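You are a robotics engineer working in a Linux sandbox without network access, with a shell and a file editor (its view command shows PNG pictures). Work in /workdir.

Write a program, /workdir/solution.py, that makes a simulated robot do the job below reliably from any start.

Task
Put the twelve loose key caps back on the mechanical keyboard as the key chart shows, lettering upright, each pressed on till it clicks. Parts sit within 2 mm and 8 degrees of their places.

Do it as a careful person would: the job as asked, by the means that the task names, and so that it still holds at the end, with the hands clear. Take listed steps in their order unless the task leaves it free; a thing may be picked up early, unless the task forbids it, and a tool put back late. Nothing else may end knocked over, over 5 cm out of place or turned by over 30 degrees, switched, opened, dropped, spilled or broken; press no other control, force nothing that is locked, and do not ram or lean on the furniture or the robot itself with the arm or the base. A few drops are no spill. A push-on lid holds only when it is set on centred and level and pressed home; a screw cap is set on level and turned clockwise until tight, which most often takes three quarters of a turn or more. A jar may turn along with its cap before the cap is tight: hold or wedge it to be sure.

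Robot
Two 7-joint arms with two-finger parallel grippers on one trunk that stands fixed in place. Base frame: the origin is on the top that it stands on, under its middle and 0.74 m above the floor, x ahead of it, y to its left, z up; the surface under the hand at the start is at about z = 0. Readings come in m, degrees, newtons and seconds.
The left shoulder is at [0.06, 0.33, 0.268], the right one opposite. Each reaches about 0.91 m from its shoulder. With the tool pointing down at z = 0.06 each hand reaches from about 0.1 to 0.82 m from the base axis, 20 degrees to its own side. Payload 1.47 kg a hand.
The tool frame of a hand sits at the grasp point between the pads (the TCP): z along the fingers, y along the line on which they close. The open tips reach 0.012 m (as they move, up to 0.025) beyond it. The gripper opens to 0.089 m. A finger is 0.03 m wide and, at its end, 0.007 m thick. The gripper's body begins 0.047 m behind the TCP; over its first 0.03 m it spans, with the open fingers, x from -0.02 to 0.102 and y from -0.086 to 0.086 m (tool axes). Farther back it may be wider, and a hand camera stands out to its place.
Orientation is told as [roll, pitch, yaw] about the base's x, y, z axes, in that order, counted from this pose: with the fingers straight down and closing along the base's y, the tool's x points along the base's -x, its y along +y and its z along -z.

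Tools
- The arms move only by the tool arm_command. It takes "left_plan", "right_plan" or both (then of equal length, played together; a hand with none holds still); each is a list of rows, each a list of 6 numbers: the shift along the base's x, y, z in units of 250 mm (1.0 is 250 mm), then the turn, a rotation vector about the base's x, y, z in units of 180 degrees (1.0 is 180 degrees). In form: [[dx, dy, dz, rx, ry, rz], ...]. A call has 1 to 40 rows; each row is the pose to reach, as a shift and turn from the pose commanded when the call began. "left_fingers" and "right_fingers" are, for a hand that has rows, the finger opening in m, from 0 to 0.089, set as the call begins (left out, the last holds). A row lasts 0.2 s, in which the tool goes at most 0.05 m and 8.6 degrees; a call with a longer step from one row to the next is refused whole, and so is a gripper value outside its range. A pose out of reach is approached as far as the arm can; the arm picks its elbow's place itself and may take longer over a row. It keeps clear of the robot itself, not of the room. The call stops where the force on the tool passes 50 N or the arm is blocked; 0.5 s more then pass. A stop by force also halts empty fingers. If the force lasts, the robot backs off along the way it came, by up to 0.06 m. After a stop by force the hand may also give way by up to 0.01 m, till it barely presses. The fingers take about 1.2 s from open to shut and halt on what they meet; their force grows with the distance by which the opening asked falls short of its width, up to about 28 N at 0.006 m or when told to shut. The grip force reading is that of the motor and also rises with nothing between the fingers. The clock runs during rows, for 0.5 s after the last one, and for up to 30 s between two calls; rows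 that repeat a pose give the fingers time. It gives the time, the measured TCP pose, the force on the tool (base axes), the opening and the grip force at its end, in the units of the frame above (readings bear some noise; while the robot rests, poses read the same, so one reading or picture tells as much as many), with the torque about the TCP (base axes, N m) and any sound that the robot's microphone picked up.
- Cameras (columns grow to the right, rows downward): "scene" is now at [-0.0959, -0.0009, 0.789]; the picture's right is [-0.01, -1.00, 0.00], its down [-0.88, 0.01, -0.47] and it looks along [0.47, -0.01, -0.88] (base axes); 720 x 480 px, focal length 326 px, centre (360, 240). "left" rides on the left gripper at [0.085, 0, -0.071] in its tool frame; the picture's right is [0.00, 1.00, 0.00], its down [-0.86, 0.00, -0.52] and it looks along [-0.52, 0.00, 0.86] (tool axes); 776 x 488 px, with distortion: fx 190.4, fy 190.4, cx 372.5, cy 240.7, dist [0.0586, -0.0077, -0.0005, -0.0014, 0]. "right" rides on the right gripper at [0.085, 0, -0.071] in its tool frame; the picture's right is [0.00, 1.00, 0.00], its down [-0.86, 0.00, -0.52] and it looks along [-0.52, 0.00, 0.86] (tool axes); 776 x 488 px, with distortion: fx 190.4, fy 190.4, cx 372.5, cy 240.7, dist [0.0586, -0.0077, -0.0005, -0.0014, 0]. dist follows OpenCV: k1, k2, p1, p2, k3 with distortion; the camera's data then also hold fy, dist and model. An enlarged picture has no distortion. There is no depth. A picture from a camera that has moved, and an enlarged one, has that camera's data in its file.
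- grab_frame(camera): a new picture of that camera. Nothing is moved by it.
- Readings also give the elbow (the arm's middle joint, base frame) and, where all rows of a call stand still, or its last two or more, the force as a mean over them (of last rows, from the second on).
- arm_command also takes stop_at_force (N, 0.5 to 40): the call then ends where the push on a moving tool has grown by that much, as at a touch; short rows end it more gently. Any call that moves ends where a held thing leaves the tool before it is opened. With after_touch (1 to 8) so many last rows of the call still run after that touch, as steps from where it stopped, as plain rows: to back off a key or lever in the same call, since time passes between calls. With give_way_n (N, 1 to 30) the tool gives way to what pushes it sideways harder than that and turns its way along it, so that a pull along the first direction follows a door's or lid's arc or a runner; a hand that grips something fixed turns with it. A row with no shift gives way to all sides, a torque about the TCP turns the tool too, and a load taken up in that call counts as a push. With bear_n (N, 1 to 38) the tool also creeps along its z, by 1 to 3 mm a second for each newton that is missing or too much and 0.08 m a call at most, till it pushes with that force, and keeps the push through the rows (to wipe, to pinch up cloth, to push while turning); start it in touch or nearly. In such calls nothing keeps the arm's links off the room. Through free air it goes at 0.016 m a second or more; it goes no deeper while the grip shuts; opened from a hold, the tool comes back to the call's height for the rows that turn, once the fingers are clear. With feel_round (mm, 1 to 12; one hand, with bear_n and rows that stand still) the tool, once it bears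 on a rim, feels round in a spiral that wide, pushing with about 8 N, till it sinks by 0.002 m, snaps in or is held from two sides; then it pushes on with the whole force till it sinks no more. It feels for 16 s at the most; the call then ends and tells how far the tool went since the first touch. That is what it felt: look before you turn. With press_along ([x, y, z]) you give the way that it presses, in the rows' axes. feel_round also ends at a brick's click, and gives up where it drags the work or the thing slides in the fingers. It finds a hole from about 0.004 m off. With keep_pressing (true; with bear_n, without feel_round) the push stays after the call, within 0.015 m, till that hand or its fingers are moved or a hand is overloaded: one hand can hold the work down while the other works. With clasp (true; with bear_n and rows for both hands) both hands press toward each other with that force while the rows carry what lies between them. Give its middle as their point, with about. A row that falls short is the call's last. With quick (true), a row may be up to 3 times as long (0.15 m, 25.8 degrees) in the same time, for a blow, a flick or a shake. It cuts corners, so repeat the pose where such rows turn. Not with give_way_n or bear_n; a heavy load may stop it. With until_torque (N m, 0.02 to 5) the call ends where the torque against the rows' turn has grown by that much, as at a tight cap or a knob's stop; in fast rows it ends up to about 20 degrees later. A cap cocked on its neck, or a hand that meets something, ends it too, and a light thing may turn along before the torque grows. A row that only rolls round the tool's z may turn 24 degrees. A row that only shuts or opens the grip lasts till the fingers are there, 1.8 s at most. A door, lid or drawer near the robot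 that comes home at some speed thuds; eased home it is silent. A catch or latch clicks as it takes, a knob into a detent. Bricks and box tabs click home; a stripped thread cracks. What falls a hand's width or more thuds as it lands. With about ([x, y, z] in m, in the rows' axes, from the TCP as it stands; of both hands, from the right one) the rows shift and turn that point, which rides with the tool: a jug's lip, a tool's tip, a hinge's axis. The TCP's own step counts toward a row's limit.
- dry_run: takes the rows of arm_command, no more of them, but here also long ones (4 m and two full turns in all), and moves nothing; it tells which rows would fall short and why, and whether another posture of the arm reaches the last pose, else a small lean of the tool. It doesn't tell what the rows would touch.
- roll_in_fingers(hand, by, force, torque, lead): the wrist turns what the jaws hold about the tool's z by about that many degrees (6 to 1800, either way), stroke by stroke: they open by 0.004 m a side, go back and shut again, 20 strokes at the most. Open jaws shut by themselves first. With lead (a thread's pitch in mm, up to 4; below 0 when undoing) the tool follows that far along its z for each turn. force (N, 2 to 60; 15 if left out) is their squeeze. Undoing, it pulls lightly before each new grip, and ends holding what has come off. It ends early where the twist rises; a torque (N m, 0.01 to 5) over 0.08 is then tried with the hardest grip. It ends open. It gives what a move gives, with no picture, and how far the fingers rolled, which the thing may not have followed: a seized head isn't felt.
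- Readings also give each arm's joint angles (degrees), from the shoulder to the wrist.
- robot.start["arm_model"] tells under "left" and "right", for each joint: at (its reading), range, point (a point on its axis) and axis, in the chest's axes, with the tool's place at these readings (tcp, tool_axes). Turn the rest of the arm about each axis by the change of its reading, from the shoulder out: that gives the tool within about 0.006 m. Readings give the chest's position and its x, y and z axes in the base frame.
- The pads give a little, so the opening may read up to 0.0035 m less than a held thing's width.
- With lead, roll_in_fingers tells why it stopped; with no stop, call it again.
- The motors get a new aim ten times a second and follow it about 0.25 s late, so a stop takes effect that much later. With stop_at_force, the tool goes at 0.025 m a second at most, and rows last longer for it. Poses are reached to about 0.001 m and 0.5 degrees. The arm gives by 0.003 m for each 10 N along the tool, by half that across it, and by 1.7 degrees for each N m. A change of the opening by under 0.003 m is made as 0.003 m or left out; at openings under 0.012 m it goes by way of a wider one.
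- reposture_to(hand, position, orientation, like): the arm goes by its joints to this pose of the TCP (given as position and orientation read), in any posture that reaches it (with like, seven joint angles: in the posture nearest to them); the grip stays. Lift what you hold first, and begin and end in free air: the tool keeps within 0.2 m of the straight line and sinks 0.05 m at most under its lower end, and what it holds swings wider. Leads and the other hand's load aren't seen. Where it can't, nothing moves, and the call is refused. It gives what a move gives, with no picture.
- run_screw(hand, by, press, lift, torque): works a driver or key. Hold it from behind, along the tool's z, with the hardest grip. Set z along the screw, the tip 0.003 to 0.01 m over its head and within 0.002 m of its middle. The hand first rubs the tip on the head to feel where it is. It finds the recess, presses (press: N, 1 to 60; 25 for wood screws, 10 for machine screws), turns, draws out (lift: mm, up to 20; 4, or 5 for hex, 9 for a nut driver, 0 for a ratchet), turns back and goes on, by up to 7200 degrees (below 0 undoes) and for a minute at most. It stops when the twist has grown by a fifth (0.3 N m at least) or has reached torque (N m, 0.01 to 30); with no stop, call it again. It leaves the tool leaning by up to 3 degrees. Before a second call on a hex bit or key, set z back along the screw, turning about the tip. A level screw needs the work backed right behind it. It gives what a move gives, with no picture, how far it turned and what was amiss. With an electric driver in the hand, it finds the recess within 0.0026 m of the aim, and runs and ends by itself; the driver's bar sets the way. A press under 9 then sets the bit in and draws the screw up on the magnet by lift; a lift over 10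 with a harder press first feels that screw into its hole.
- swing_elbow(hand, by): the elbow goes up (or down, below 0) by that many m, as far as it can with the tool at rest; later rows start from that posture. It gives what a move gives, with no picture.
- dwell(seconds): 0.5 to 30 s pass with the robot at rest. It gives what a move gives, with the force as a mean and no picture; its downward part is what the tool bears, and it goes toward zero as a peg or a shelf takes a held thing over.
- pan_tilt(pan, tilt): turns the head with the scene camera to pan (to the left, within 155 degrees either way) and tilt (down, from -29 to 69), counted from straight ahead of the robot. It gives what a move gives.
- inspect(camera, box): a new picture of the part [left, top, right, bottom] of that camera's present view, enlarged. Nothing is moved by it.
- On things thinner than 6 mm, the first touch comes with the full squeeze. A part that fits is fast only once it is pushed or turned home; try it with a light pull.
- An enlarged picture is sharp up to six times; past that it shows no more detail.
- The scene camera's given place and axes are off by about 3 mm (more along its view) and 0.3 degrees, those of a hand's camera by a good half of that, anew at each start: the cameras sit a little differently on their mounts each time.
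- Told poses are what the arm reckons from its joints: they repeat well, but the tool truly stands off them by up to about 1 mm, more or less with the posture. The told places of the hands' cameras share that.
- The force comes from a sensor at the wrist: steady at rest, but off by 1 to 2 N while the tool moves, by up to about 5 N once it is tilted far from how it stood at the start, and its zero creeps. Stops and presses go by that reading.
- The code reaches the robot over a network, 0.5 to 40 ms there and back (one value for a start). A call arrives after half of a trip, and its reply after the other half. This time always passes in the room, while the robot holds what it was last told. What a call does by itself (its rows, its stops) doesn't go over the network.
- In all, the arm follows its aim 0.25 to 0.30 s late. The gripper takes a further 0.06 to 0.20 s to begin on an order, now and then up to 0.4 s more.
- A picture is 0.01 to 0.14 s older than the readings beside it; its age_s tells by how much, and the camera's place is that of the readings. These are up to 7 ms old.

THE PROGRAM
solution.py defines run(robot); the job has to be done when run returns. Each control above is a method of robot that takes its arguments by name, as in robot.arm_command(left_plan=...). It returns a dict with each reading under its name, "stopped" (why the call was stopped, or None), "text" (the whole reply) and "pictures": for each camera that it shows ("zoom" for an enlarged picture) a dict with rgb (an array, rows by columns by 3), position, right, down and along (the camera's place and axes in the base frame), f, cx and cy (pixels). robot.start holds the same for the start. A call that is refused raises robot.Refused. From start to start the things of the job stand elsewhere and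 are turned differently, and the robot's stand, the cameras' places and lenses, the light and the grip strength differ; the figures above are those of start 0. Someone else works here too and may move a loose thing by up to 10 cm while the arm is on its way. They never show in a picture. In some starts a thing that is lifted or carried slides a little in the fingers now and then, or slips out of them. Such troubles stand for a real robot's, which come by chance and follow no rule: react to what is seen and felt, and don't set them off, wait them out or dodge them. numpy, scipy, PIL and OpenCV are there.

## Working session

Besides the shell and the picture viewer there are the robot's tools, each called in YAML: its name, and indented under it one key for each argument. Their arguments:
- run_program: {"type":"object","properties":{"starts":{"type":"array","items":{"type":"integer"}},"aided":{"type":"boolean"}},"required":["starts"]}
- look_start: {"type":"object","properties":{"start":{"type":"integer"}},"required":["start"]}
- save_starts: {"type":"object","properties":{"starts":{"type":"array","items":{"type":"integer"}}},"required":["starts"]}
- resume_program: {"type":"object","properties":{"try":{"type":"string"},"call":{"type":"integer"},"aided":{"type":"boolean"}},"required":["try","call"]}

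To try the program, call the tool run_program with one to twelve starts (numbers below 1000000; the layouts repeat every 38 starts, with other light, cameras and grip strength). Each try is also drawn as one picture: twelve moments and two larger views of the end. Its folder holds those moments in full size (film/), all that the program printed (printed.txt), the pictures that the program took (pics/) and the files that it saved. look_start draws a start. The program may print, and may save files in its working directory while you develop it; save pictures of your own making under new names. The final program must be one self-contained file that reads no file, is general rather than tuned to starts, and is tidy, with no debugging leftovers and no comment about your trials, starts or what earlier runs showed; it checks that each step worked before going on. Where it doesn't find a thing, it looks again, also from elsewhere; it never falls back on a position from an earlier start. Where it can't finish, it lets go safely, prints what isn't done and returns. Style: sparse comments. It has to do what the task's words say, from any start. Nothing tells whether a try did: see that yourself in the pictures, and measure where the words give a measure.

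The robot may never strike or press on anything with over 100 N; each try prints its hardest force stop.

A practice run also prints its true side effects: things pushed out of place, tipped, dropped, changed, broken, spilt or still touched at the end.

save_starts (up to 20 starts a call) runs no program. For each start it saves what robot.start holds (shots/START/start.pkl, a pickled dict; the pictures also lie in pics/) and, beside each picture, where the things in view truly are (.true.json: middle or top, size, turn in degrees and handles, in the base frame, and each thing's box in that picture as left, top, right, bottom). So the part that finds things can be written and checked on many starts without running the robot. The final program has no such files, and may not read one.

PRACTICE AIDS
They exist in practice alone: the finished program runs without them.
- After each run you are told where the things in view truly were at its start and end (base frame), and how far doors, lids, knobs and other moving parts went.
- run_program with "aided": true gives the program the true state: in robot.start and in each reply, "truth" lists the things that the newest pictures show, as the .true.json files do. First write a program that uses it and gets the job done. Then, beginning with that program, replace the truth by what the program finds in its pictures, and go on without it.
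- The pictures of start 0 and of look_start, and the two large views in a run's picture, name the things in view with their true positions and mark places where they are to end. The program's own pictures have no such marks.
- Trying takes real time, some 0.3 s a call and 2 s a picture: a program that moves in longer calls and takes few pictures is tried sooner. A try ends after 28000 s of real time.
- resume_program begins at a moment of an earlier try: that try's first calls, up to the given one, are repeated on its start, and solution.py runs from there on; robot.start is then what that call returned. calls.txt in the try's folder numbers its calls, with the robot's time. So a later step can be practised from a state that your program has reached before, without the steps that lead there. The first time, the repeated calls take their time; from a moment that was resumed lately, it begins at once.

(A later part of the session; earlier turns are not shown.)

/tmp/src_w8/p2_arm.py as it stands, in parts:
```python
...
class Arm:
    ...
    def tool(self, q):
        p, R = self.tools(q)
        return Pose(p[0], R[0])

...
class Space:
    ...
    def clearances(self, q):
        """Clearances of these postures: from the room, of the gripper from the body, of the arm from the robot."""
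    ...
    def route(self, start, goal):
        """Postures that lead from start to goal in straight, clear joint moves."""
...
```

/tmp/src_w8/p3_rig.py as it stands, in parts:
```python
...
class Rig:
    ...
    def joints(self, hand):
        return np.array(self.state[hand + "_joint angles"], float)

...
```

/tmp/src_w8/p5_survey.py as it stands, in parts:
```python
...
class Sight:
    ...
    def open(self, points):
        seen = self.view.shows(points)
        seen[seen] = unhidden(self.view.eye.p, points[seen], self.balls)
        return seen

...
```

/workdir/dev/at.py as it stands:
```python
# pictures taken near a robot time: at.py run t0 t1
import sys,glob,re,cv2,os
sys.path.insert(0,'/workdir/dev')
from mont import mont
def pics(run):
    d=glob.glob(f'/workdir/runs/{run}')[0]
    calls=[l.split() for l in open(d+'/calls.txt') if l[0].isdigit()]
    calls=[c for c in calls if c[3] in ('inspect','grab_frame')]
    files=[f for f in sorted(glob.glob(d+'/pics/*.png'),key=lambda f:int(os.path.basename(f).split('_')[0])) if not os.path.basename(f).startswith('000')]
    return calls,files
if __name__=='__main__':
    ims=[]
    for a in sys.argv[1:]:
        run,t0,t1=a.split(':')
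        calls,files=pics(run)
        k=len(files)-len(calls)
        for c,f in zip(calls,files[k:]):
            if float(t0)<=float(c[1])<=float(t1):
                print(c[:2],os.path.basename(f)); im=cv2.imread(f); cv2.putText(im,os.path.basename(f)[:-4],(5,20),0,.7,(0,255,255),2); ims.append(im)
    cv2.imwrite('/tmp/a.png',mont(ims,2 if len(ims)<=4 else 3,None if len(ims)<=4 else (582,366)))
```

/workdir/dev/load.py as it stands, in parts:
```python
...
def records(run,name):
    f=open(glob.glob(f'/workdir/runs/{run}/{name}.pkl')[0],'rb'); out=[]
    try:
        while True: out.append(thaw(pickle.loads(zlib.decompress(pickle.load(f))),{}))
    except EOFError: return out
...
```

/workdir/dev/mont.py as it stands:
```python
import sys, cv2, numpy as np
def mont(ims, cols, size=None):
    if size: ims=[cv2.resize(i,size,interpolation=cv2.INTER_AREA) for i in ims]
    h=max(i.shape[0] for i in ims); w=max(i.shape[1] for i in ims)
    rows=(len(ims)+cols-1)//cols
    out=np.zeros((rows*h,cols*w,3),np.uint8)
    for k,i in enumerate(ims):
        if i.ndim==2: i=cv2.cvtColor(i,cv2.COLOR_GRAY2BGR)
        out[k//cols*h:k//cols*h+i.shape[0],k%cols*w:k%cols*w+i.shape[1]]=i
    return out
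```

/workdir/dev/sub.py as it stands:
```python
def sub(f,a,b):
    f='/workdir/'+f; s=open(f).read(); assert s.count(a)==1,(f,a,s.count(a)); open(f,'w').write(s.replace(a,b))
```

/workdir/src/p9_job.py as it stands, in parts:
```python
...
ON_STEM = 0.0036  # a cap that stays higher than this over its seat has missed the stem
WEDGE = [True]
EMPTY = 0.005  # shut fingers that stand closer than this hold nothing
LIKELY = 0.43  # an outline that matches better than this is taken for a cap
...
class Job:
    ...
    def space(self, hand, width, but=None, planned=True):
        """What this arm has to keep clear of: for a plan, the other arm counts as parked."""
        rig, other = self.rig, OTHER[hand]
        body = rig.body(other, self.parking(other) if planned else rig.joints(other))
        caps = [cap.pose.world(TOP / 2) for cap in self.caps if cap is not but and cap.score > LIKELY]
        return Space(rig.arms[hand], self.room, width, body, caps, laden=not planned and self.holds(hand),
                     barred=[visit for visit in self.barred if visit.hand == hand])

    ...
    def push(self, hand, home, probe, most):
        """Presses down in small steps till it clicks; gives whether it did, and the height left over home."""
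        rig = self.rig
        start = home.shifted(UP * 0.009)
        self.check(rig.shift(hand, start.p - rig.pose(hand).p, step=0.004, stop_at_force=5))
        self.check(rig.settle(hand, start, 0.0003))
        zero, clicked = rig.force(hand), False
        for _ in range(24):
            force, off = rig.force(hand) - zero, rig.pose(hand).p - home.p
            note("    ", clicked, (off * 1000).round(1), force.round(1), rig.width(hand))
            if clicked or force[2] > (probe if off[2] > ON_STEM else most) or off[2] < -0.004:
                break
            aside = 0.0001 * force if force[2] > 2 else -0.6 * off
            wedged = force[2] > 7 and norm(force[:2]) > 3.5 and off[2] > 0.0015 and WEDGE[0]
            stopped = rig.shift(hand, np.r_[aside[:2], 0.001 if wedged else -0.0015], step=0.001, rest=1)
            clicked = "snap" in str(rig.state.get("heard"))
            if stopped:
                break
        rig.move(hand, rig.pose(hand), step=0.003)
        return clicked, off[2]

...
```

```bash
cd /workdir; python3 - <<'E'
exec(open('dev/sub.py').read())
sub('src/p9_job.py',' and WEDGE[0]','')
sub('src/p9_job.py','WEDGE = [True]\n','')
E
sed -n 262,440p runs/051_start43/notes.txt | grep -v "^     \|keyboard\|^@" | cut -c1-170; cat src/p2_arm.py
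```

```text
  on slot 6 0.988 [ 0.8 -0.1 -0. ] 0.1
F8 0 [-0.0092  0.2446  0.    ] 7 90 -24 0 0 0.034 False right [  56.   27.   37.  125.  -56.   14. -138.] 133
  travel left 1 2 off 2.3 t 539.3
TROUBLE no clear way for the right arm
survey [0.1791 0.0504 0.    ] -90.0439 True [(0, 0.2), (5, 0.94), (8, 0.98), (9, 0.94)]
F8 0 [-0.0092  0.2446  0.    ] 7 270 24 0 0 0.034 False right [ 56.  27.  37. 125. -56.  14.  42.] 181
TROUBLE no clear way for the right arm
survey [0.1791 0.0504 0.    ] -90.0461 True [(0, 0.2), (5, 0.94), (8, 0.98), (9, 0.94)]
F8 0 [-0.0092  0.2446  0.    ] 7 90 -24 -15 0 0.034 False right [  77.   23.   18.  125.  -51.   14. -122.] 124
TROUBLE no clear way for the right arm
survey [0.1791 0.0501 0.    ] -90.0393 True [(0, 0.2), (5, 0.94), (8, 0.98), (9, 0.94)]
F8 0 [-0.0092  0.2446  0.    ] 7 180 34 0 0 0.034 False right [ 78.  50.  46.  90. -66.  82. 138.] 194
  travel right 6 7 off 2.4 t 595.8
  examine 8 0.989 0.088 [-0.1  0.8  0. ] 0.1
  gripped 0.0172 22.7 [ 0.1  0.3 -0.1] False
  in hand 8 0.958 p [-11.3  -0.1  29.8] r 0.6 w 0.0172
TROUBLE no clear way for the right arm
TROUBLE no clear way for the right arm
TROUBLE no clear way for the right arm
TROUBLE no clear way for the right arm
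TROUBLE no clear way for the right arm
  SPLIT @ 535 1 right [77.0, 43.0, 46.0, 88.0, -47.0, 80.0, 115.0] [74.0, 42.0, 53.0, 82.0, -39.0, 84.0, 106.0]
  SPLIT @ 536 1 right [75.0, 41.0, 52.0, 82.0, -38.0, 84.0, 106.0] [71.0, 41.0, 60.0, 75.0, -30.0, 88.0, 98.0]
  SPLIT @ 536 0 right [75.0, 41.0, 52.0, 82.0, -38.0, 84.0, 106.0] [73.0, 41.0, 56.0, 79.0, -34.0, 86.0, 102.0]
  SPLIT @ 537 0 right [73.0, 42.0, 57.0, 78.0, -35.0, 86.0, 102.0] [71.0, 41.0, 60.0, 75.0, -30.0, 88.0, 98.0]
TROUBLE the right arm finds no way
  SPLIT @ 547 1 right [56.0, 8.0, 48.0, 42.0, -16.0, 22.0, 54.0] [59.0, -3.0, 33.0, 31.0, -9.0, 20.0, 62.0]
  SPLIT @ 548 1 right [48.0, -4.0, 40.0, 32.0, -1.0, 19.0, 58.0] [62.0, -14.0, 17.0, 19.0, -1.0, 18.0, 70.0]
  SPLIT @ 549 1 right [57.0, -15.0, 15.0, 19.0, 9.0, 18.0, 67.0] [54.0, -6.0, 14.0, 33.0, -8.0, 5.0, 52.0]
  SPLIT @ 550 1 right [46.0, -6.0, 20.0, 32.0, -5.0, 6.0, 51.0] [51.0, 3.0, 13.0, 47.0, -24.0, -7.0, 37.0]
  travel right 12 14 off 2.3 t 669.2
  put down [0.26 0.32 0.  ] 90.0 [0.1 0.1 0.6]
  travel right 2 2 off 0.6 t 684.2
survey [0.179 0.05  0.   ] -90.0123 True [(0, 0.2), (0, 0.33), (5, 0.94), (8, 0.98), (9, 0.94)]
F9 0 [0.0403 0.2539 0.    ] 96 0 -34 -15 0.003 0.034 False right [  49.   28.   41.  125. -100.   18.  -85.] 209
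TROUBLE no clear way for the right arm
survey [0.1791 0.0502 0.    ] -90.037 True [(0, 0.2), (0, 0.33), (5, 0.94), (8, 0.98), (9, 0.94)]
F9 0 [0.0403 0.2539 0.    ] 96 0 -34 -15 0.003 0.034 False left [ 79. -24.  26. 170.  11.  67.  -8.] 245
  travel left 2 3 off 0.9 t 708.0
TROUBLE the left hand cannot go on from there
  travel left 3 4 off 0.4 t 716.6
survey [0.1791 0.0504 0.    ] -90.04 True [(0, 0.33), (0, 0.33), (5, 0.94), (8, 0.98), (9, 0.94)]
F9 0 [0.0403 0.2539 0.    ] 96 0 -34 0 0.003 0.05 False right [ 102.   26.  -23.  128.  -70.  -18. -118.] 263
  travel right 5 5 off 0.8 t 738.6
  examine 9 0.975 0.116 [-0.3  1.9  0. ] 0.3
TROUBLE the right hand does not reach
  travel right 3 4 off 1.2 t 755.9
survey [0.1793 0.0503 0.    ] -90.0473 True [(0, 0.33), (0, 0.33), (5, 0.94), (8, 0.98), (9, 0.94)]
F9 0 [0.0403 0.2539 0.    ] 96 180 54 0 0 0.034 False left [  24.   15.   62.  153.   -7.   75. -167.] 379
  travel left 2 3 off 0.6 t 767.2
  examine 9 0.988 0.128 [-0.4  0.9  0. ] 0.3
  gripped 0.0167 23.0 [-0.9  0.7  0.7] False
  in hand 9 0.97 p [-15.1   0.3  29.2] r 0.9 w 0.0167
  travel left 2 2 off 1.3 t 782.1
  put down [0.32 0.32 0.  ] -120.0 [ 0.   0.1 -0.1]
F5 0 [ 0.0301 -0.0876  0.    ] -98 270 -12 -15 0 0.034 False left [ 24.  22.  64. 133. -13.  43.  74.] 79
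  travel left 5 5 off 1.8 t 802.4
  examine 5 0.986 0.093 [0.6 1.3 0. ] 0.4
  gripped 0.0165 22.8 [-0.   0.3 -0.1] False
  in hand 5 0.963 p [ 2.2 -0.1 30.5] r 0.3 w 0.0165
  travel left 2 2 off 0.9 t 813.0
  put down [ 0.23 -0.19  0.  ] -60.0 [ 0.4 -0.2  0. ]
F5 0 [ 0.23 -0.19  0.  ] -60 180 0 0 -0.005 0.03 False left [ 45.  29.  30. 110. -19.  46.  25.] 0
  travel left 1 1 off 0.7 t 824.5
  examine 5 0.988 0.095 [0.6 0.2 0. ] -0.4
  gripped 0.0161 23.3 [-0.1  0.1 -0.1] False
  in hand 5 0.96 p [ 5.2 -0.1 30.4] r 0.4 w 0.0161
  travel left 2 2 off 1.3 t 835.7
  row [5, 8, 9] [ 0.  -0.2 -0.4] -0.6 -90.2
  in hand 5 0.974 p [ 5.  -0.  30.4] r -0.1 w 0.0161
  seat 5 nb [1] rubbed 0 nudge [0. 0.] True
  INJECT False [-0.6  1.1  0. ]
  on slot 5 0.981 [ 0.1 -0.1  0. ] 0.1
F9 0 [0.32 0.32 0.  ] -120 180 0 0 -0.005 0.03 False left [  26.  -26.  -30.  169.  -22.   36. -104.] 34
  travel left 2 2 off 1.1 t 855.2
  examine 9 0.989 0.131 [0.6 0.6 0. ] 0.0
  gripped 0.0161 22.7 [0.5 0.1 0.3] False
  in hand 9 0.98 p [ 5.  -0.1 30.8] r -0.0 w 0.0161
  travel left 2 2 off 2.5 t 870.2
  row [9] [0.2 0.1 0. ] -0.6 -90.2
  in hand 9 0.983 p [ 5.3 -0.1 30.8] r -0.1 w 0.0161
  seat 9 nb [1] rubbed 0 nudge [0. 0.] True
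  INJECT True [ 0.7 -0.7  0. ]
  on slot 9 0.988 [ 0.2 -0.1  0. ] 0.2
F8 0 [0.2609 0.3186 0.    ] 91 180 0 0 0.005 0.03 False right [ 73.  53.   0.  63.   0.  64. -18.] 0
  travel left 1 2 off 0.3 t 897.4
  travel right 2 2 off 1.1 t 902.5
  examine 8 0.987 0.088 [-0.2  1.2  0. ] 0.9
  gripped 0.0161 22.7 [-0.5  0.5  0. ] False
  in hand 8 0.98 p [-5.5  0.2 30.5] r -0.1 w 0.0161
  travel right 1 1 off 1.6 t 921.2
  row [8] [-0.4  0.5  0. ] -0.5 -90.2
  in hand 8 0.967 p [-6.1 -0.2 30.5] r 0.1 w 0.0161
  seat 8 nb [-1] rubbed 0 nudge [0. 0.] True
  INJECT False [ 1.  -0.7  0. ]
  on slot 8 0.989 [ 0.9 -0.  -0. ] 0.4


# ---------------------------------------------------------------- the robot's body

# Capsules (link, end, end, radius) from the shoulder, with the right arm stretched upward; the left mirrors it.
ARM_SHAPE = [
    (0, (0, 0, -0.25), (0, 0, -0.06), 0.047),
    (0, (0, 0, -0.285), (0, 0, -0.285), 0.068),
    (0, (-0.085, -0.015, -0.243), (-0.085, 0.015, -0.243), 0.014),
    (0, (-0.06, -0.015, -0.243), (-0.06, 0.015, -0.243), 0.016),
    (1, (0, -0.012, 0), (0, 0.03, 0), 0.05),
    (2, (0, 0.092, -0.008), (0, 0.092, 0.115), 0.042),
    (2, (0, 0.06, 0.115), (0, 0, 0.115), 0.046),
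    (2, (0, 0, 0.115), (0, 0, 0.19), 0.044),
    (3, (0, 0, 0.19), (0.03, 0.03, 0.285), 0.042),
    (3, (0.0525, 0.025, 0.293), (0.0525, -0.04, 0.293), 0.046),
    (4, (0.0525, -0.082, 0.293), (-0.025, -0.082, 0.355), 0.038),
    (4, (-0.025, -0.06, 0.355), (-0.025, 0, 0.355), 0.042),
    (4, (-0.025, 0, 0.355), (-0.025, 0, 0.48), 0.042),
    (5, (-0.025, 0, 0.48), (-0.025, -0.01, 0.52), 0.04),
    (5, (-0.025, -0.035, 0.53), (-0.025, -0.052, 0.635), 0.031),
    (6, (-0.025, 0.008, 0.635), (-0.102, 0.008, 0.635), 0.043),
    (6, (-0.04, 0, 0.65), (-0.101, 0, 0.69), 0.036),
    (6, (-0.101, 0, 0.64), (-0.101, 0, 0.715), 0.038),
]
MAST_SHAPE = [
    ((0, 0, 0), (0, 0, 0.01), 0.055),
    ((0, 0, 0.04), (0, 0, 0.07), 0.04),
    ((-0.08, -0.013, 0.098), (0.06, -0.013, 0.098), 0.016),
    ((-0.08, 0.013, 0.098), (0.06, 0.013, 0.098), 0.016),
    ((-0.005, 0, 0.11), (-0.135, 0, 0.76), 0.022),
]
HEAD_SHAPE = [((-0.13, -0.04, 0.81), (-0.13, 0.04, 0.81), 0.07)]
# The arm's controller keeps the hands at least this far from the mast and from the arms' feet.
KEEP_OUT = [((0, 0, 0.035), (0, 0, 0.045), 0.052)] + [
    zone for y in (-0.33, 0.33)
    for zone in (((0.033, y, 0.068), (0.077, y, 0.063), 0.069), ((0.07, y, 0.1), (0.07, y, 0.21), 0.056))]
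EFFORT = np.array([1.2, 1.2, 1, 1, 0.8, 0.8, 0.35])  # cost of a degree in each joint


def gripper_shape(width):
    """Capsules (end, end, radius) in the tool's axes."""
    half = width / 2
    tip = TIP - 0.055 + np.sqrt(0.055 ** 2 - (half - 0.009) ** 2)
    shape = [
        ((0.005, -0.028, -0.07), (0.005, 0.028, -0.07), 0.025),
        ((0.002, -0.022, -0.098), (0.002, 0.022, -0.098), 0.03),
        ((0, -0.012, -0.127), (0, 0.012, -0.127), 0.036),
        ((-0.011, -0.04, -0.055), (-0.011, 0.04, -0.055), 0.01),
        ((0.021, -0.04, -0.055), (0.021, 0.04, -0.055), 0.01),
        ((0, -0.045, -0.165), (0, -0.045, -0.165), 0.012),
        ((0.092, 0, -0.082), (0.092, 0, -0.082), 0.022),
        ((0.04, 0, -0.12), (0.075, 0, -0.098), 0.009),
    ]
    for s in (-1, 1):
        knuckle = (0, s * (0.05 + 0.33 * width), -0.045)
        for x, y, z, r in ((0.0125, 0.0035, 0.0035, 0.0035), (0.01, 0.007, 0.018, 0.007),
                           (0.01, 0.007, 0.031, 0.007), (0.008, 0.009, 0.046, 0.01)):
            shape.append(((-x, s * (half + y), tip - z), (x, s * (half + y), tip - z), r))
        shape += [((0, s * (half + 0.02), tip - 0.052), knuckle, 0.007),
                  (knuckle, (0, s * 0.05, -0.066), 0.007),
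                  ((-0.045, s * 0.007, -0.091), (-0.045, s * 0.007, -0.107), 0.014)]
    return shape


def stack(shape):
    return [np.array(column, float) for column in zip(*shape)]


def balls_along(a, b, radius):
    """Fills capsules with balls; gives their middles and the capsule of each."""
    counts = np.ceil(norm(b - a) / np.maximum(radius, 0.009)).astype(int) + 1
    return (np.concatenate([np.linspace(*ends) for ends in zip(a, b, counts)]),
            np.repeat(np.arange(len(a)), counts))


class Arm:
    """Kinematics and shape of one arm; joint angles are in degrees, one row per posture."""

    def __init__(self, model, chest):
        points, axes = np.array(model["point"], float), np.array(model["axis"], float)
        axes /= norm(axes)[:, None]
        tool = Pose(np.array(model["tcp"], float), np.array(model["tool_axes"], float).T)
        for j, at in enumerate(model["at"]):
            R = Rotation.from_rotvec(-at * axes[j], degrees=True).as_matrix()
            back = Pose(points[j] - R @ points[j], R)
            points[j + 1:], axes[j + 1:], tool = back.world(points[j + 1:]), axes[j + 1:] @ R.T, back * tool
        self.points, self.axes = points + chest, axes
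        self.tool0 = Pose(tool.p + chest, Rotation.from_matrix(tool.R).as_matrix())
        self.shoulder = self.points[0]
        self.skew = np.array([np.cross(np.eye(3), axis) for axis in axes])
        self.sign = np.where(axes[:, 2] < -0.5, -1.0, 1.0)
        self.low, self.high = np.array(model["range"], float).T
        self.shapes = {}

    def links(self, q):
        q = np.radians(np.atleast_2d(q))[:, :, None, None]
        steps = np.eye(3) + np.sin(q) * self.skew + (1 - np.cos(q)) * (self.skew @ self.skew)
        R, t = np.empty((len(q), 8, 3, 3)), np.zeros((len(q), 8, 3))
        R[:, 0] = np.eye(3)
        for j in range(7):
            R[:, j + 1] = R[:, j] @ steps[:, j]
            t[:, j + 1] = t[:, j] + (R[:, j] - R[:, j + 1]) @ self.points[j]
        return R, t

    def tools(self, q):
        R, t = self.links(q)
        return R[:, 7] @ self.tool0.p + t[:, 7], R[:, 7] @ self.tool0.R

    def tool(self, q):
        p, R = self.tools(q)
        return Pose(p[0], R[0])

    def solve(self, p, R, q, steps=16, limited=True):
        """Damped least squares from the postures q; gives the results and which of them are there."""
        q = np.array(np.atleast_2d(q), float)
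        leeway = np.where(limited, -2, [180, -2] * 3 + [180])
        low, high = self.low - leeway, self.high + leeway
        for _ in range(steps):
            turns, t = self.links(q)
            at, axes_now = turns[:, 7] @ self.tool0.p + t[:, 7], turns[:, 7] @ self.tool0.R
            error = np.hstack([p - at, 0.15 * np.cross(axes_now, R, axis=-2).sum(-1)])
            axes = (turns[:, :7] @ self.axes[..., None])[..., 0]
            pivots = (turns[:, :7] @ self.points[..., None])[..., 0] + t[:, :7]
            J = np.concatenate([np.cross(axes, at[:, None] - pivots), 0.3 * axes], 2)
            J[(q <= low) | (q >= high)] *= 0.05
            step = np.degrees(J @ np.linalg.solve(J.swapaxes(1, 2) @ J + 1e-4 * np.eye(6), error[..., None]))[..., 0]
            step *= 25 / np.maximum(np.abs(step).max(1, keepdims=True), 25)
            q = np.clip(q + step, low, high)
        return q, (norm(error) < 5e-4) & (angle(axes_now.swapaxes(1, 2) @ R) < 1)

    def postures(self, poses, swivels, wrists):
        """Postures for these tool poses, with the index of the pose that each reaches."""
        index, swivel, wrist = np.array(list(itertools.product(range(len(poses)), swivels, wrists))).T
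        p, R = np.array([x.p for x in poses])[index], np.array([x.R for x in poses])[index]
        reach = p - 0.25 * R[:, :, 2] - self.shoulder
        radius = norm(reach[:, :2])
        q = np.zeros((len(p), 7))
        q[:, 0] = wrap(np.degrees(np.arctan2(reach[:, 1], reach[:, 0])) - swivel)
        q[:, 1] = np.interp(radius, [0.2, 0.5, 0.75], [-25, 20, 60])
        q[:, 2] = swivel
        q[:, 3] = np.interp(radius, [0.2, 0.5, 0.75], [175, 120, 50])
        rest = self.links(q * self.sign)[0][:, 4].swapaxes(1, 2) @ R @ self.tool0.R.T
        q[:, 4] = np.degrees(np.arctan2(wrist * rest[:, 1, 2], wrist * rest[:, 0, 2]))
        q[:, 5] = wrist * np.degrees(np.arccos(np.clip(rest[:, 2, 2], -1, 1)))
        q[:, 6] = np.degrees(np.arctan2(wrist * rest[:, 2, 1], -wrist * rest[:, 2, 0]))
        q = self.solve(p, R, q * self.sign, 6, limited=False)[0]
        q[:, ::2] = wrap(q[:, ::2])
        q, there = self.solve(p, R, np.clip(q, self.low + 3, self.high - 3), 10)
        return q[there], index[there]

    def legs(self, start, goal):
        """Splits a joint move until the tool keeps near a straight line in each part."""
        path = self.tools(np.linspace(start, goal, 11))[0]
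        sag = min(path[0, 2], path[-1, 2]) - path[:, 2].min()
        if norm(path - np.linspace(path[0], path[-1], 11)).max() < 0.12 and sag < 0.03:
            return [goal]
        return self.legs(start, (start + goal) / 2) + self.legs((start + goal) / 2, goal)

    def shape(self, width):
        key = round(width, 3)
        if key not in self.shapes:
            link, a, b, radius = stack(ARM_SHAPE)
            hand_a, hand_b, hand_radius = stack(gripper_shape(key))
            link = np.r_[link, [7] * len(hand_a)].astype(int)
            mirror = [1, self.sign[0], 1]
            a = np.r_[a * mirror + self.shoulder, self.tool0.world(hand_a)]
            b = np.r_[b * mirror + self.shoulder, self.tool0.world(hand_b)]
            radius = np.r_[radius, hand_radius]
            self.shapes[key] = link, a, b, radius, *balls_along(a, b, radius)
        return self.shapes[key]

    @staticmethod
    def carry(frames, link, points):
        R, t = frames
        return np.concatenate([points[link == j] @ R[:, j].swapaxes(1, 2) + t[:, j, None] for j in range(8)], 1)

    def capsules(self, q, width):
        link, a, b, radius, _, _ = self.shape(width)
        frames = self.links(q)
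        return self.carry(frames, link, a), self.carry(frames, link, b), radius, link

    def balls(self, q, width):
        link, _, _, radius, middles, owner = self.shape(width)
        return self.carry(self.links(q), link[owner], middles), radius[owner], link[owner]


class Room:
    """What stands on and round the desk."""

    CELL = 0.005
    CORNER = np.array([-0.25, -1.15])
    GRID = (230, 460)
    CLUTTER_HEIGHT, FURNITURE_HEIGHT = 0.32, 0.13
    REAR = -0.45

    def __init__(self):
        self.desk = self.keyboard = self.chart = self.clutter = None

    def cells(self):
        i, j = np.indices(self.GRID)
        return np.dstack([i * self.CELL + self.CORNER[0], j * self.CELL + self.CORNER[1], np.zeros(self.GRID)])

    def index(self, points):
        ij = np.rint((points[..., :2] - self.CORNER) / self.CELL).astype(int)
        return np.clip(ij[..., 0], 0, self.GRID[0] - 1), np.clip(ij[..., 1], 0, self.GRID[1] - 1)

    def to_keyboard(self, points):
        local = self.keyboard.local(points)
        half = CASE / 2
        return np.minimum(box_distance(local, [-half[0], -half[1], -1], [half[0], half[1], CASE[2]]),
                          box_distance(local, [-0.174, -0.064, 0], [0.174, 0.064, KEY_TOP]))

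    def to_chart(self, points):
        x, y, z = np.moveaxis(np.abs(self.chart.local(points)), -1, 0)
        half, height = CHART[1] / 2, CHART[2]
        face = (y * height + (z - height) * half) / np.hypot(half, height)
        d = np.stack([x - CHART[0] / 2, np.maximum(face, z - height)], -1)
        return norm(np.maximum(d, 0)) + np.minimum(d.max(-1), 0)

    def to_things(self, points):
        d = np.full(points.shape[:-1], 1.0)
        if self.keyboard is not None:
            d = np.minimum(d, self.to_keyboard(points))
        if self.chart is not None:
            d = np.minimum(d, self.to_chart(points) - 0.003)
        return d

    def to_walls(self, points):
        (_, right), (back, left) = self.desk
        return np.minimum(back - points[..., 0], np.minimum(points[..., 1] - right, left - points[..., 1]))

    def to_surroundings(self, points):
        """Distances from the walls, from the duct on the far one, and from furniture at the desk's near edge."""
        (front, _), (back, _) = self.desk
        x, z = points[..., 0], points[..., 2]
        duct, furniture = np.maximum(back - 0.05 - x, 0.2 - z), np.maximum(x - front, z - self.FURNITURE_HEIGHT)
        return np.min([self.to_walls(points), duct, furniture, x - self.REAR], 0)

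    def on_desk(self, points, margin=0.012):
        inside = (self.to_walls(points) > margin) & (points[..., 0] > self.desk[0, 0] + margin)
        return inside & (self.to_clutter(points) > margin)

    def to_clutter(self, points):
        if self.clutter is None:
            return np.full(points.shape[:-1], 1.0)
        return np.hypot(self.clutter[self.index(points)], np.maximum(points[..., 2] - self.CLUTTER_HEIGHT, 0))


class Space:
    """Clearances of one arm's postures from the room and from the rest of the robot."""

    def __init__(self, arm, room, width, others, caps=(), laden=False, barred=()):
        self.arm, self.room, self.width, self.laden = arm, room, width, laden
        self.caps, self.barred = np.reshape(caps, (-1, 3)), barred
        a, b, radius, link = arm.capsules(np.zeros(7), width)
        self.fixed = [np.r_[own[link == 0], rest] for own, rest in zip((a[0], b[0], radius), others)]

    def from_room(self, middles, radius, link):
        """Room left by the balls; the fingers may come closer to things than the arm may."""
        finger = radius < 0.0075
        spare = np.where(link < 7, 0.015, np.where(finger, 0.0, 0.003))
        d = np.minimum(self.room.to_things(middles) - spare, self.room.to_surroundings(middles) - 0.005)
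        d = np.minimum(d, np.where(link > 2, self.room.to_clutter(middles) - 0.005, 1))
        d = np.minimum(d, middles[..., 2] + np.where(finger, 0.008, -spare))
        low = middles[..., 2] - radius < 0.05
        if len(self.caps) and low.any():
            d[low] = np.minimum(d[low], norm(middles[low][:, None] - self.caps).min(1) - 0.012)
        return (d - radius).min(-1)

    def from_body(self, middles, radius, moving=True):
        d = capsule_distance(middles, *self.fixed).min(2) - np.where(radius < 0.0075, 0.002, 0.01)
        if moving:
            d = np.minimum(d, capsule_distance(middles, *stack(KEEP_OUT)).min(2))
        return (d - radius).min(1)

    def gripper(self, poses):
        """The least clearance of the bare gripper at these poses, while its fingers shut."""
        least = np.full(len(poses), np.inf)
        for width in np.arange(self.width, CAP_WIDTH, -0.018):
            a, b, radius = stack(gripper_shape(width) + [((0, 0, -0.16), (0, 0, -0.24), 0.038)])
            middles, owner = balls_along(a, b, radius)
            middles, radius = np.array([pose.world(middles) for pose in poses]), radius[owner]
            least = np.min([least, self.from_room(middles, radius, np.full(len(radius), 7)),
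                            self.from_body(middles, radius, width == self.width)], 0)
        return least

    def clearances(self, q):
        """Clearances of these postures: from the room, of the gripper from the body, of the arm from the robot."""
        middles, radius, link = self.arm.balls(q, self.width)
        room = self.from_room(middles[:, link > 1], radius[link > 1], link[link > 1])
        if self.laden:
            p, R = self.arm.tools(q)
            room = np.minimum(room, self.from_room((p + TIP * R[:, :, 2])[:, None], np.array([0.011]), np.array([7])))
        wrist, upper = (link == 5) | (link == 6), (link > 1) & (link < 5)
        others = [column[4:] for column in self.fixed]
        arm = np.minimum(self.from_body(middles[:, wrist], radius[wrist]),
                         (capsule_distance(middles[:, upper], *others).min(2) - radius[upper]).min(1) - 0.01)
        a, b, thick, part = self.arm.capsules(q, self.width)
        for moving, met in ((link > 4, (part == 1) | (part == 2)), (link == 7, (part == 3) | (part == 4))):
            d = capsule_distance(middles[:, moving], a[:, met], b[:, met], thick[met]).min(2)
            arm = np.minimum(arm, (d - radius[moving]).min(1) - 0.012)
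        return np.array([room, self.from_body(middles[:, link == 7], radius[link == 7]), arm])

    def route(self, start, goal):
        """Postures that lead from start to goal in straight, clear joint moves."""
        wanted, ends = 0.02, np.array([start, goal])
        tight = np.minimum(self.clearances(ends) - 0.002, wanted)
        end_tools = self.arm.tools(ends)[0]

        def clear(q):
            off = norm(self.arm.tools(q)[0][:, None] - end_tools) + 0.001 * np.abs(q[:, None] - ends).max(2)
            needed = np.minimum((tight[:, None] + 0.1 * np.maximum(off - 0.02, 0)).min(2), wanted)
            return (self.clearances(q) >= needed).all(0)

        def advance(a, b):
            """How far the straight move from a to b is clear."""
            line = np.linspace(a, b, int(np.ceil(np.abs(b - a) @ [.4, .4, .25, .25, .1, .1, .1] / 1.2)) + 2)
            for i in range(1, len(line), 12):
                blocked = ~clear(line[i:i + 12])
                if blocked.any():
                    return line[max(i + blocked.argmax() - 2, 0)]
            return b

        path = self.explore(start, goal, advance)
        return path and shorten(path, lambda a, b: advance(a, b) is b)[1:]

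    def explore(self, start, goal, advance):
        """Grows a tree of clear moves from each end till the two meet."""
        rng, trees = np.random.default_rng(), ([[start]], [[goal]])

        def grow(tree, target):
            branch = tree[effort(np.array([branch[-1] for branch in tree]), target).argmin()]
            tip = advance(branch[-1], target)
            if tip is target or effort(tip, branch[-1]) > 2:
                tree.append(branch + [tip])
                return tree[-1]
            return None

        target = start
        for count in range(1200):
            first, second = trees[::(-1) ** count]
            if (branch := grow(first, target)) and (other := grow(second, branch[-1])) and other[-1] is branch[-1]:
                return (branch + other[-2::-1])[::(-1) ** count]
            near = second[rng.integers(len(second))][-1], start + rng.random() * (goal - start)
            target = self.wander(near[rng.integers(2)], min(10 + count / 4, 50), rng)
        return None

    def wander(self, q, scatter, rng):
        """A posture near q, more likely a higher one."""
        if rng.random() < 0.5:
            q = q + rng.normal(0, scatter, 7) - [0, scatter / 2, 0, scatter / 2, 0, 0, 0]
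        else:
            tool = self.arm.tool(q)
            away = rng.normal(0, scatter / 500, 3) + (UP - rng.random() * tool.R[:, 2]) * rng.uniform(0, scatter / 100)
            q = self.arm.solve(tool.p + away, tool.R, q, 6)[0][0]
        return np.clip(q, self.arm.low + 4, self.arm.high - 4)


def effort(a, b):
    return norm((a - b) * EFFORT)


def shorten(path, joined):
    """Cuts corners off a path, where that saves more than a stop costs."""
    rng = np.random.default_rng(0)

    def length(points):
        return (effort(np.array(points[1:]), points[:-1]) + 25).sum()

    for _ in range(80 * (len(path) > 2)):
        cuts = np.sort(rng.uniform(-0.5, len(path) - 0.5, 2).clip(0, len(path) - 1))
        cuts = np.where(rng.random(2) < 0.5, np.rint(cuts), cuts)
        a, b = (np.array([np.interp(cut, range(len(path)), joint) for joint in np.transpose(path)]) for cut in cuts)
        shorter = path[:int(np.ceil(cuts[0]))] + [a, b] + path[int(cuts[1]) + 1:]
        if length(shorter) < length(path) - 1 and joined(a, b):
            path = shorter
    return path
```

```bash
cd /workdir; cat src/p8_plan.py; sed -n 296,346p src/p9_job.py; cat dev/load.py; cat dev/harness.py
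```

```text
# ---------------------------------------------------------------- planning

OPEN, RELEASE = 0.03, 0.024
STAND_OFF = 0.04
PARK = np.array([0, -20, 0, 75, 0, 125, 0.0])


@dataclass(eq=False)
class Hold:
    hand: str
    number: int  # None unless the cap is upright and was read
    pose: Pose  # as the cap is to be set down, in the tool's axes
    tries: int = 0
    square: bool = False  # fit to be seated


@dataclass(frozen=True)
class Grip:
    """How the tool stands on a cap: turned to a side, leaning about the closing line, off square, off centre."""
    side: float
    lean: float = 0
    skew: float = 0
    offset: float = 0
    opening: float = OPEN
    flips: bool = False

    def tool(self):
        R = turn("z", self.side + self.skew) @ TOOL_DOWN @ turn("y", self.lean)
        if self.flips:
            return Pose(np.array([-self.offset, 0, 0.0016 + PAD / 2 * abs(R[2, 0])]) - TIP * R[:, 2], R)
        if not self.lean:
            return Pose(R[:, 0] * self.offset + UP * (GRIP_HEIGHT + TIP), R)
        corner = np.array([-PAD / 2 * np.sign(R[2, 0]), 0, TIP])
        outward = R @ (corner * [1, 0, 0]) * [1, 1, 0]
        along, low = (np.interp(abs(self.lean), [10, 25, 45], values) for values in ([0.014, 0.008, 0.004],
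                                                                                    [0.003, 0.002, 0.002]))
        return Pose(outward / norm(outward) * (along + self.offset) + UP * low - R @ corner, R)

    @property
    def cost(self):
        lean, skew = abs(self.lean), abs(self.skew)
        return 3 * lean + (3 + lean / 12) * skew + 5000 * (self.opening - OPEN) + 20000 * abs(self.offset)


SIDES = (0, 90, 180, 270)
LEANS = (0, -12, 12, -24, 24, -34, 34, 44, 54, 62)
OTHER_GRIPS = [
    [Grip(side) for side in SIDES],
    [Grip(side, lean, skew, offset, 0.034) for side in SIDES for skew in (0, -15, 15, -30, 30)
     for lean, offset in [(lean, 0) for lean in LEANS] + [(0, -0.01), (0, 0.01)]],
    [Grip(side, lean, skew, offset, opening) for side in SIDES for skew in (0, -15, 15, -30, 30, 45)
     for lean, offset in ((-24, 0), (-24, 0.003), (-34, 0), (-34, 0.003), (44, 0), (54, 0), (62, 0))
     for opening in (0.034, 0.05, 0.065, 0.08)],
]
# Gripped with one of these and let go with the other, a cap is rolled by a quarter turn.
FLIPS = {48: Grip(0, -34, flips=True), -34: Grip(180, 48, flips=True)}


def flip_grips(tilt):
    turns, offset = (SIDES, 0) if tilt == INVERTED else ((0,), 0.004)
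    return [Grip(side + 180 * (lean < 0), lean, offset=offset, flips=True) for side in turns for lean in FLIPS]


def fishing_grips(foot, seated):
    """(cost, opening, tool pose) for taking a cap off the keyboard, by how much of it comes between the pads."""
    heights = np.arange(0.001, 0.024, 0.001)
    column = (grid(span(0.006, 0.002), span(0.006, 0.002)).reshape(-1, 1, 3) + UP * heights[:, None]).reshape(-1, 3)
    chance = np.exp(-(column[:, 2] / 0.01) ** 2)
    found = []
    for opening, side, lean in itertools.product((0.029, 0.038), range(0, 360, 30), (0, -32, -18, 18, 32, 45)):
        R = turn("z", side) @ TOOL_DOWN @ turn("y", lean)
        ends = grid(span(PAD / 2, 0.0015), span(opening / 2 + 0.007, 0.002))
        edges = ends[:, [0, -1]].reshape(-1, 1, 3) - UP * heights[::2, None]
        swept = np.r_[ends.reshape(-1, 3), edges.reshape(-1, 3)] @ R.T
        tips = foot * [1, 1, 0] + span(0.018, 0.002)[:, None] * turn("z", side)[:, 0]
        tips[:, 2] = (keyboard_heights(swept + tips[:, None], seated) - swept[:, 2]).max(1) + 0.0012
        across, _, beyond = np.moveaxis((foot + column - tips[:, None]) @ R, -1, 0)
        shares = ((np.abs(across) < PAD / 2) & (beyond < 0)) @ chance / chance.sum()
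        costs = -250 * np.log(shares + 1e-6) + 3000 * np.abs(across.mean(1)) + 2 * abs(lean) + 100 * (opening < 0.03)
        found += [(costs[i], opening, Pose(tips[i] - TIP * R[:, 2], R)) for i in np.argsort(costs)[:2]]
    found.sort(key=lambda grip: grip[0])
    return [grip for grip in found[:80] if grip[0] < found[0][0] + 500]


@dataclass(eq=False)
class Visit:
    """A way to bring a hand to one of several poses: by a posture that stands off it."""
    hand: str
    index: int
    goal: Pose
    above: Pose
    q: np.ndarray
    cost: float


def standing_off(pose):
    return pose.shifted(-STAND_OFF * pose.R[:, 2])


def onward_cost(pick, index, seats):
    """The cost of going on from a pick to a seat with the grip of this index; seats is None where none is sought."""
    if seats is None:
        return 0
    return min((seat.cost + effort(pick.q, seat.q) for seat in seats if seat.index == index), default=np.inf)


def visits(hand, space, poses, rise=None, thorough=False):
    """The clear postures for going to these poses in a straight line: along the tool, or down by the rise."""
    arm, aboves = space.arm, [pose.shifted(UP * rise) if rise else standing_off(pose) for pose in poses]
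    open_ones = np.flatnonzero(space.gripper(poses) > -0.0005) if poses else []
    if not len(open_ones):
        return []
    swivels, wrists = ((0, -25, 25, -50, 50, -75, 75, -105, 105), (1, -1)) if thorough else ((0, -30, 30), (1,))
    q, index = arm.postures([poses[i] for i in open_ones], swivels, wrists)
    index = open_ones[index]
    if not len(q):
        return []
    high, there = arm.solve(np.array([aboves[i].p for i in index]), np.array([aboves[i].R for i in index]), q, 8)
    least, most = np.minimum(q, high), np.maximum(q, high)
    travel = np.minimum(least - arm.low, arm.high - most).min(1)
    up_there = space.clearances(high)
    clearances = np.minimum(space.clearances(q), up_there)
    places, turns = arm.tools(q)
    same_posture = same_pose = 0
    for visit in space.barred:
        apart = norm(places - visit.goal.p)
        same_posture += (apart < 0.012) & (np.abs(high - visit.q).max(1) < 20)
        same_pose += (apart < 0.004) & (angle(turns @ visit.goal.R.T) < 5)
    cost = [4000, 9000, 6000] @ np.maximum([[0.012], [0.014], [0.033]] - clearances, 0)
    cost += 50000 * np.maximum(0.004 - clearances[1], 0) + 120000 * np.maximum(0.008 - up_there[1], 0)
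    cost += 200 * same_posture + 120 * same_pose
    cost += 8 * np.maximum(15 - travel, 0) + 10 * np.maximum((most - least).max(1) - 15, 0)
    cost += 15 * np.maximum(36 - least[:, 3], 0) + 3 * np.maximum(20 - np.abs(q[:, 5]), 0)
    cost += 2 * np.maximum(np.abs(q[:, [0, 2, 4]]) - 100, 0).sum(1)
    clear = (clearances > [[0.001], [-0.0005], [0.001]]).all(0)
    good = there & clear & (travel > 3) & (least[:, 3] > 22) & (same_posture < 3)
    return [Visit(hand, index[i], poses[index[i]], aboves[index[i]], high[i], cost[i]) for i in np.flatnonzero(good)]
        return None

    # -- picking up and putting down

    def examine(self, hand, cap):
        """Finds out from just above what lies there, and how; false if nothing does."""
        def legible(reading):
            return reading and (reading.score > 0.88 and reading.lead > 0.02
                                or reading.score > 0.8 and reading.number == cap.number)

        view = self.rig.look_at(hand, cap.pose.world(TOP))
        reading = read_cap(view, cap.pose, 0.009)
        if not legible(reading):
            outline = match_outline(view, cap, 0.022)
            note("  outline", outline.tilt, round(float(outline.score), 2), ((outline.pose.p - cap.pose.p) * 1000).round(1), round(outline.pose.yaw))
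            if outline.score < LIKELY:
                return False
            reading = read_cap(view, outline.pose, 0.004)
            if not legible(reading):
                cap.pose, cap.number, cap.tilt, cap.score, reading = outline.pose, None, outline.tilt, 1, None
        if reading:
            note("  examine", f"{reading.number} {reading.score:.3f} {reading.lead:.3f} "
                 f"{((reading.pose.p - cap.pose.p) * 1000).round(1)} {wrap(reading.pose.yaw - cap.pose.yaw):.1f}")
            self.identify(cap, reading, 1)
        self.caps = [other for other in self.caps if other is cap or norm(other.pose.p - cap.pose.p) > 0.014]
        return True

    def pick(self, cap, grip, visit):
        """Takes the cap if it lies as planned; otherwise it stays, to be planned for anew."""
        rig, hand, expected = self.rig, visit.hand, (cap.number, cap.tilt)
        cap.tries += 1
        self.open_to(hand, grip.opening)
        self.approach(visit)
        self.calibrate(hand)
        if not self.examine(hand, cap):
            self.caps.remove(cap)
            self.dismissed.append(cap.pose.p)
            self.read_spots({hand: self.sight(hand)})
            if cap.tilt is not None and self.unaccounted() > 0:
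                raise Trouble("a cap is not where it was")
            return
        at = cap.pose * grip.tool()
        if ((cap.number, cap.tilt) != expected or not at.near(visit.goal, 0.008, 10)
                or self.space(hand, grip.opening, but=cap).gripper([at])[0] < -0.002):
            return
        number = cap.number
        cap.doubt()
        self.grasp(hand, at, -at.R[:, 2])
        if grip.flips:
            pose = FLIPS[grip.lean].tool().inverse()
        else:
import pickle,glob,json,sys,os,zlib
sys.path.insert(0,'/workdir/dev')
exec(''.join(open(p).read() for p in sorted(glob.glob('/workdir/src/p?_*.py'))))
_h=open('/workdir/dev/harness.py').read()
exec(_h[_h.index('def freeze'):_h.index('KEEP_RGB = [')])
import time
from mont import mont
np.set_printoptions(precision=4,suppress=True,linewidth=200)
def note(*a): pass
def views(run):
    out=[]
    for e in pickle.load(open(glob.glob(f'/workdir/runs/{run}*/log.pkl')[0],'rb')):
        v=View.__new__(View); v.rgb=e['rgb']; v.eye=Pose(*e['eye']); v.focal=e['focal']; v.centre=e['centre']; v.lens=e['lens']; v.size=np.array(v.rgb.shape[1::-1])
        v.tag=e['tag']; v.hand=e['hand']; v.tool=e['tool'] and Pose(*e['tool']); v.width=e['width']; out.append(v)
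    return out
def save(name,im): cv2.imwrite(name,im[...,::-1] if im.ndim==3 else im)
def pic(run,n,kind='zoom'):
    base=glob.glob(f'/workdir/runs/{run}*/pics/{n:03d}_{kind}.png')[0]
    d=json.load(open(base[:-3]+'json')); d['rgb']=cv2.imread(base)[...,::-1]
    return View(d)
def records(run,name):
    f=open(glob.glob(f'/workdir/runs/{run}/{name}.pkl')[0],'rb'); out=[]
    try:
        while True: out.append(thaw(pickle.loads(zlib.decompress(pickle.load(f))),{}))
    except EOFError: return out
_files={}
def fill(run,v):
    import at
    if run not in _files:
        calls,files=at.pics(run); _files[run]=dict(zip([int(c[0]) for c in calls][::-1],files[::-1]))
    v.file=_files[run][v.call]; v.rgb=np.ascontiguousarray(cv2.imread(v.file)[...,::-1]); return v


# ======== practice harness
import pickle, base64, zlib, time
np.set_printoptions(precision=4, suppress=True, linewidth=250)
CALLS = [0]; SERIAL = [0]


def note(*words):
    with open("notes.txt", "a") as f:
        print(*[np.round(w, 4) if isinstance(w, (float, np.ndarray)) else w for w in words], file=f)


class Counting:
    def __init__(self, robot):
        self._r, self.start, self.Refused = robot, robot.start, robot.Refused

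    def __getattr__(self, name):
        f = getattr(self._r, name)

        def call(**k):
            r = f(**k)
            CALLS[0] += 1
            if name in ("arm_command", "reposture_to"):
                h = k.get("hand") or ("left" if "left_plan" in k else "right")
                with open("moves.txt", "a") as log:
                    print(CALLS[0], r["t"], name[:3], h[0], (np.array(k[h + "_plan"][-1][:3]) * 250).round(1) if name == "arm_command" else "", "at", np.array(r[h + "_position"]),
                          np.array(r[h + "_orientation"]), "F", np.array(r[h + "_force"]), "w", r[h + "_width"], np.round(r[h + "_joint angles"]).astype(int), r.get("heard") or "", (r["stopped"] or "")[:200], file=log)
            if name == "grab_frame" and r.get("truth"):
                dump("truth.pkl", (CALLS[0], k["camera"], r["truth"]))
            return r
        return call


def freeze(x, memo):
    if type(x).__name__ in globals() and type(x) is globals()[type(x).__name__] and hasattr(x, "__dict__") and not isinstance(x, dict):
        if id(x) not in memo:
            memo[id(x)] = d = {"__class__": type(x).__name__}
            d.update({k: freeze(v, memo) for k, v in x.__dict__.items() if k not in ("robot", "gray", "shapes") and not (k == "rgb" and not KEEP_RGB[0])})
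        return memo[id(x)]
    if type(x) is dict:
        return {k: freeze(v, memo) for k, v in x.items() if k not in ("pictures", "truth")}
    if type(x) in (list, tuple):
        return type(x)(freeze(v, memo) for v in x)
    return x


def thaw(x, memo):
    if type(x) is dict and "__class__" in x:
        if id(x) not in memo:
            memo[id(x)] = o = object.__new__(globals()[x["__class__"]])
            o.__dict__.update({k: thaw(v, memo) for k, v in x.items() if k != "__class__"})
            if x["__class__"] == "Arm":
                o.shapes = {}
        return memo[id(x)]
    if type(x) is dict:
        return {k: thaw(v, memo) for k, v in x.items()}
    if type(x) in (list, tuple):
        return type(x)(thaw(v, memo) for v in x)
    return x


KEEP_RGB = [False]


def dump(name, x, rgb=False):
    KEEP_RGB[0] = rgb
    with open(name, "ab") as f:
        pickle.dump(zlib.compress(pickle.dumps(freeze(x, {})), 1), f)


_placed, _read_cap, _step, _reposture, _back_off = Rig.placed, read_cap, Job.step, Rig.reposture, Job.back_off


def placed(self, name, view):
    SERIAL[0] += 1
    view.serial, view.call, view.name = SERIAL[0], CALLS[0], name
    view = _placed(self, name, view)
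    dump("views.pkl", view)
    return view


def read_cap(view, guess, reach=0.005):
    r = _read_cap(view, guess, reach)
    dump("reads.pkl", (view, guess, reach, r))
    return r


def step(self):
    note("@", CALLS[0], "t", self.rig.state["t"])
    dump("states.pkl", (CALLS[0], self))
    return _step(self)


def back_off(self):
    note("@", CALLS[0], "t", self.rig.state["t"], "back off")
    dump("states.pkl", (CALLS[0], self))
    return _back_off(self)


def reposture(self, hand, q, goal=None, splits=2):
    if splits < 2:
        note("  SPLIT @", CALLS[0], splits, hand, self.joints(hand).round().tolist(), q.round().tolist())
    return _reposture(self, hand, q, goal, splits)


Rig.placed, Job.step, Rig.reposture, Job.back_off = placed, step, reposture, back_off
RESUME = None


def run(robot):
    robot = Counting(robot)
    if RESUME:
        CALLS[0], job = thaw(pickle.loads(zlib.decompress(base64.b64decode(RESUME))), {})
        job.rig.robot = robot
        Job.begin = lambda self: None
    else:
        job = Job(robot)
    (experiment if "experiment" in globals() else Job.run)(job)
```

```bash
cd /workdir; cat > dev/rt1.py <<'E'
exec(open('/workdir/dev/load.py').read())
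S=records('051_start43','states')
by={}
for c,j in S: by.setdefault(c,j)
job=by[484]
rig=job.rig
print(rig.joints('left'),rig.joints('right'))
for q in ([56,27,37,125,-56,14,-138.],[77,23,18,125,-51,14,-122.],[78,50,46,90,-66,82,138.]):
    q=np.array(q)
    sp=job.space('right',0.034,planned=False)
    print(q, sp.clearances(q[None]).ravel(), rig.arms['right'].tool(q).p)
    for k in range(4):
        t=time.time(); r=sp.route(rig.joints('right'),q); print('  ',r and len(r), round(time.time()-t,1))
E
python3 dev/rt1.py
```

```text
[ -2.3 -20.1   1.3  75.    0.6 125.   -0.7] [  0.3 -20.1  -0.1  75.2  -0.1 124.9   0.1]
[  56.   27.   37.  125.  -56.   14. -138.] [0.0359 0.0116 0.0193] [-0.0064  0.2267  0.0726]
   None 6.3
   19 6.4
   8 6.7
   None 6.5
[  77.   23.   18.  125.  -51.   14. -122.] [0.0316 0.0197 0.0237] [-0.011   0.2246  0.0665]
   None 6.4
   None 6.7
   None 6.5
   None 6.1
[ 78.  50.  46.  90. -66.  82. 138.] [0.025  0.0161 0.0136] [-0.0388  0.2381  0.0588]
   None 6.0
   None 5.6
   None 6.1
   None 6.0
```

```bash
cd /workdir; python3 dev/at.py 051_start43:532:600; ls runs/051_start43/film; grep -c "no clear way" runs/0[45]*/notes.txt | grep -v ":0"
```

```text
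['481', '532.7'] 527_zoom.png
['486', '547.4'] 532_zoom.png
['488', '548.9'] 534_scene.png
['489', '548.9'] 535_left.png
['490', '548.9'] 536_right.png
['491', '551.3'] 537_zoom.png
['492', '551.3'] 538_zoom.png
['493', '551.4'] 539_zoom.png
['495', '560.4'] 541_zoom.png
['497', '561.9'] 543_scene.png
['498', '561.9'] 544_left.png
['499', '562.0'] 545_right.png
['500', '564.4'] 546_zoom.png
['501', '564.5'] 547_zoom.png
['502', '564.5'] 548_zoom.png
['504', '573.1'] 550_zoom.png
['506', '574.6'] 552_scene.png
['507', '574.6'] 553_left.png
['508', '574.7'] 554_right.png
['509', '577.0'] 555_zoom.png
['510', '577.1'] 556_zoom.png
['511', '577.1'] 557_zoom.png
['521', '595.8'] 567_zoom.png
00_0s.png
01_38s.png
02_72s.png
03_118s.png
04_182s.png
05_288s.png
06_395s.png
07_549s.png
08_638s.png
09_717s.png
10_796s.png
11_943s.png
runs/042_start43/notes.txt:7
runs/048_start81/notes.txt:1
runs/050_start119/notes.txt:2
runs/051_start43/notes.txt:9
```

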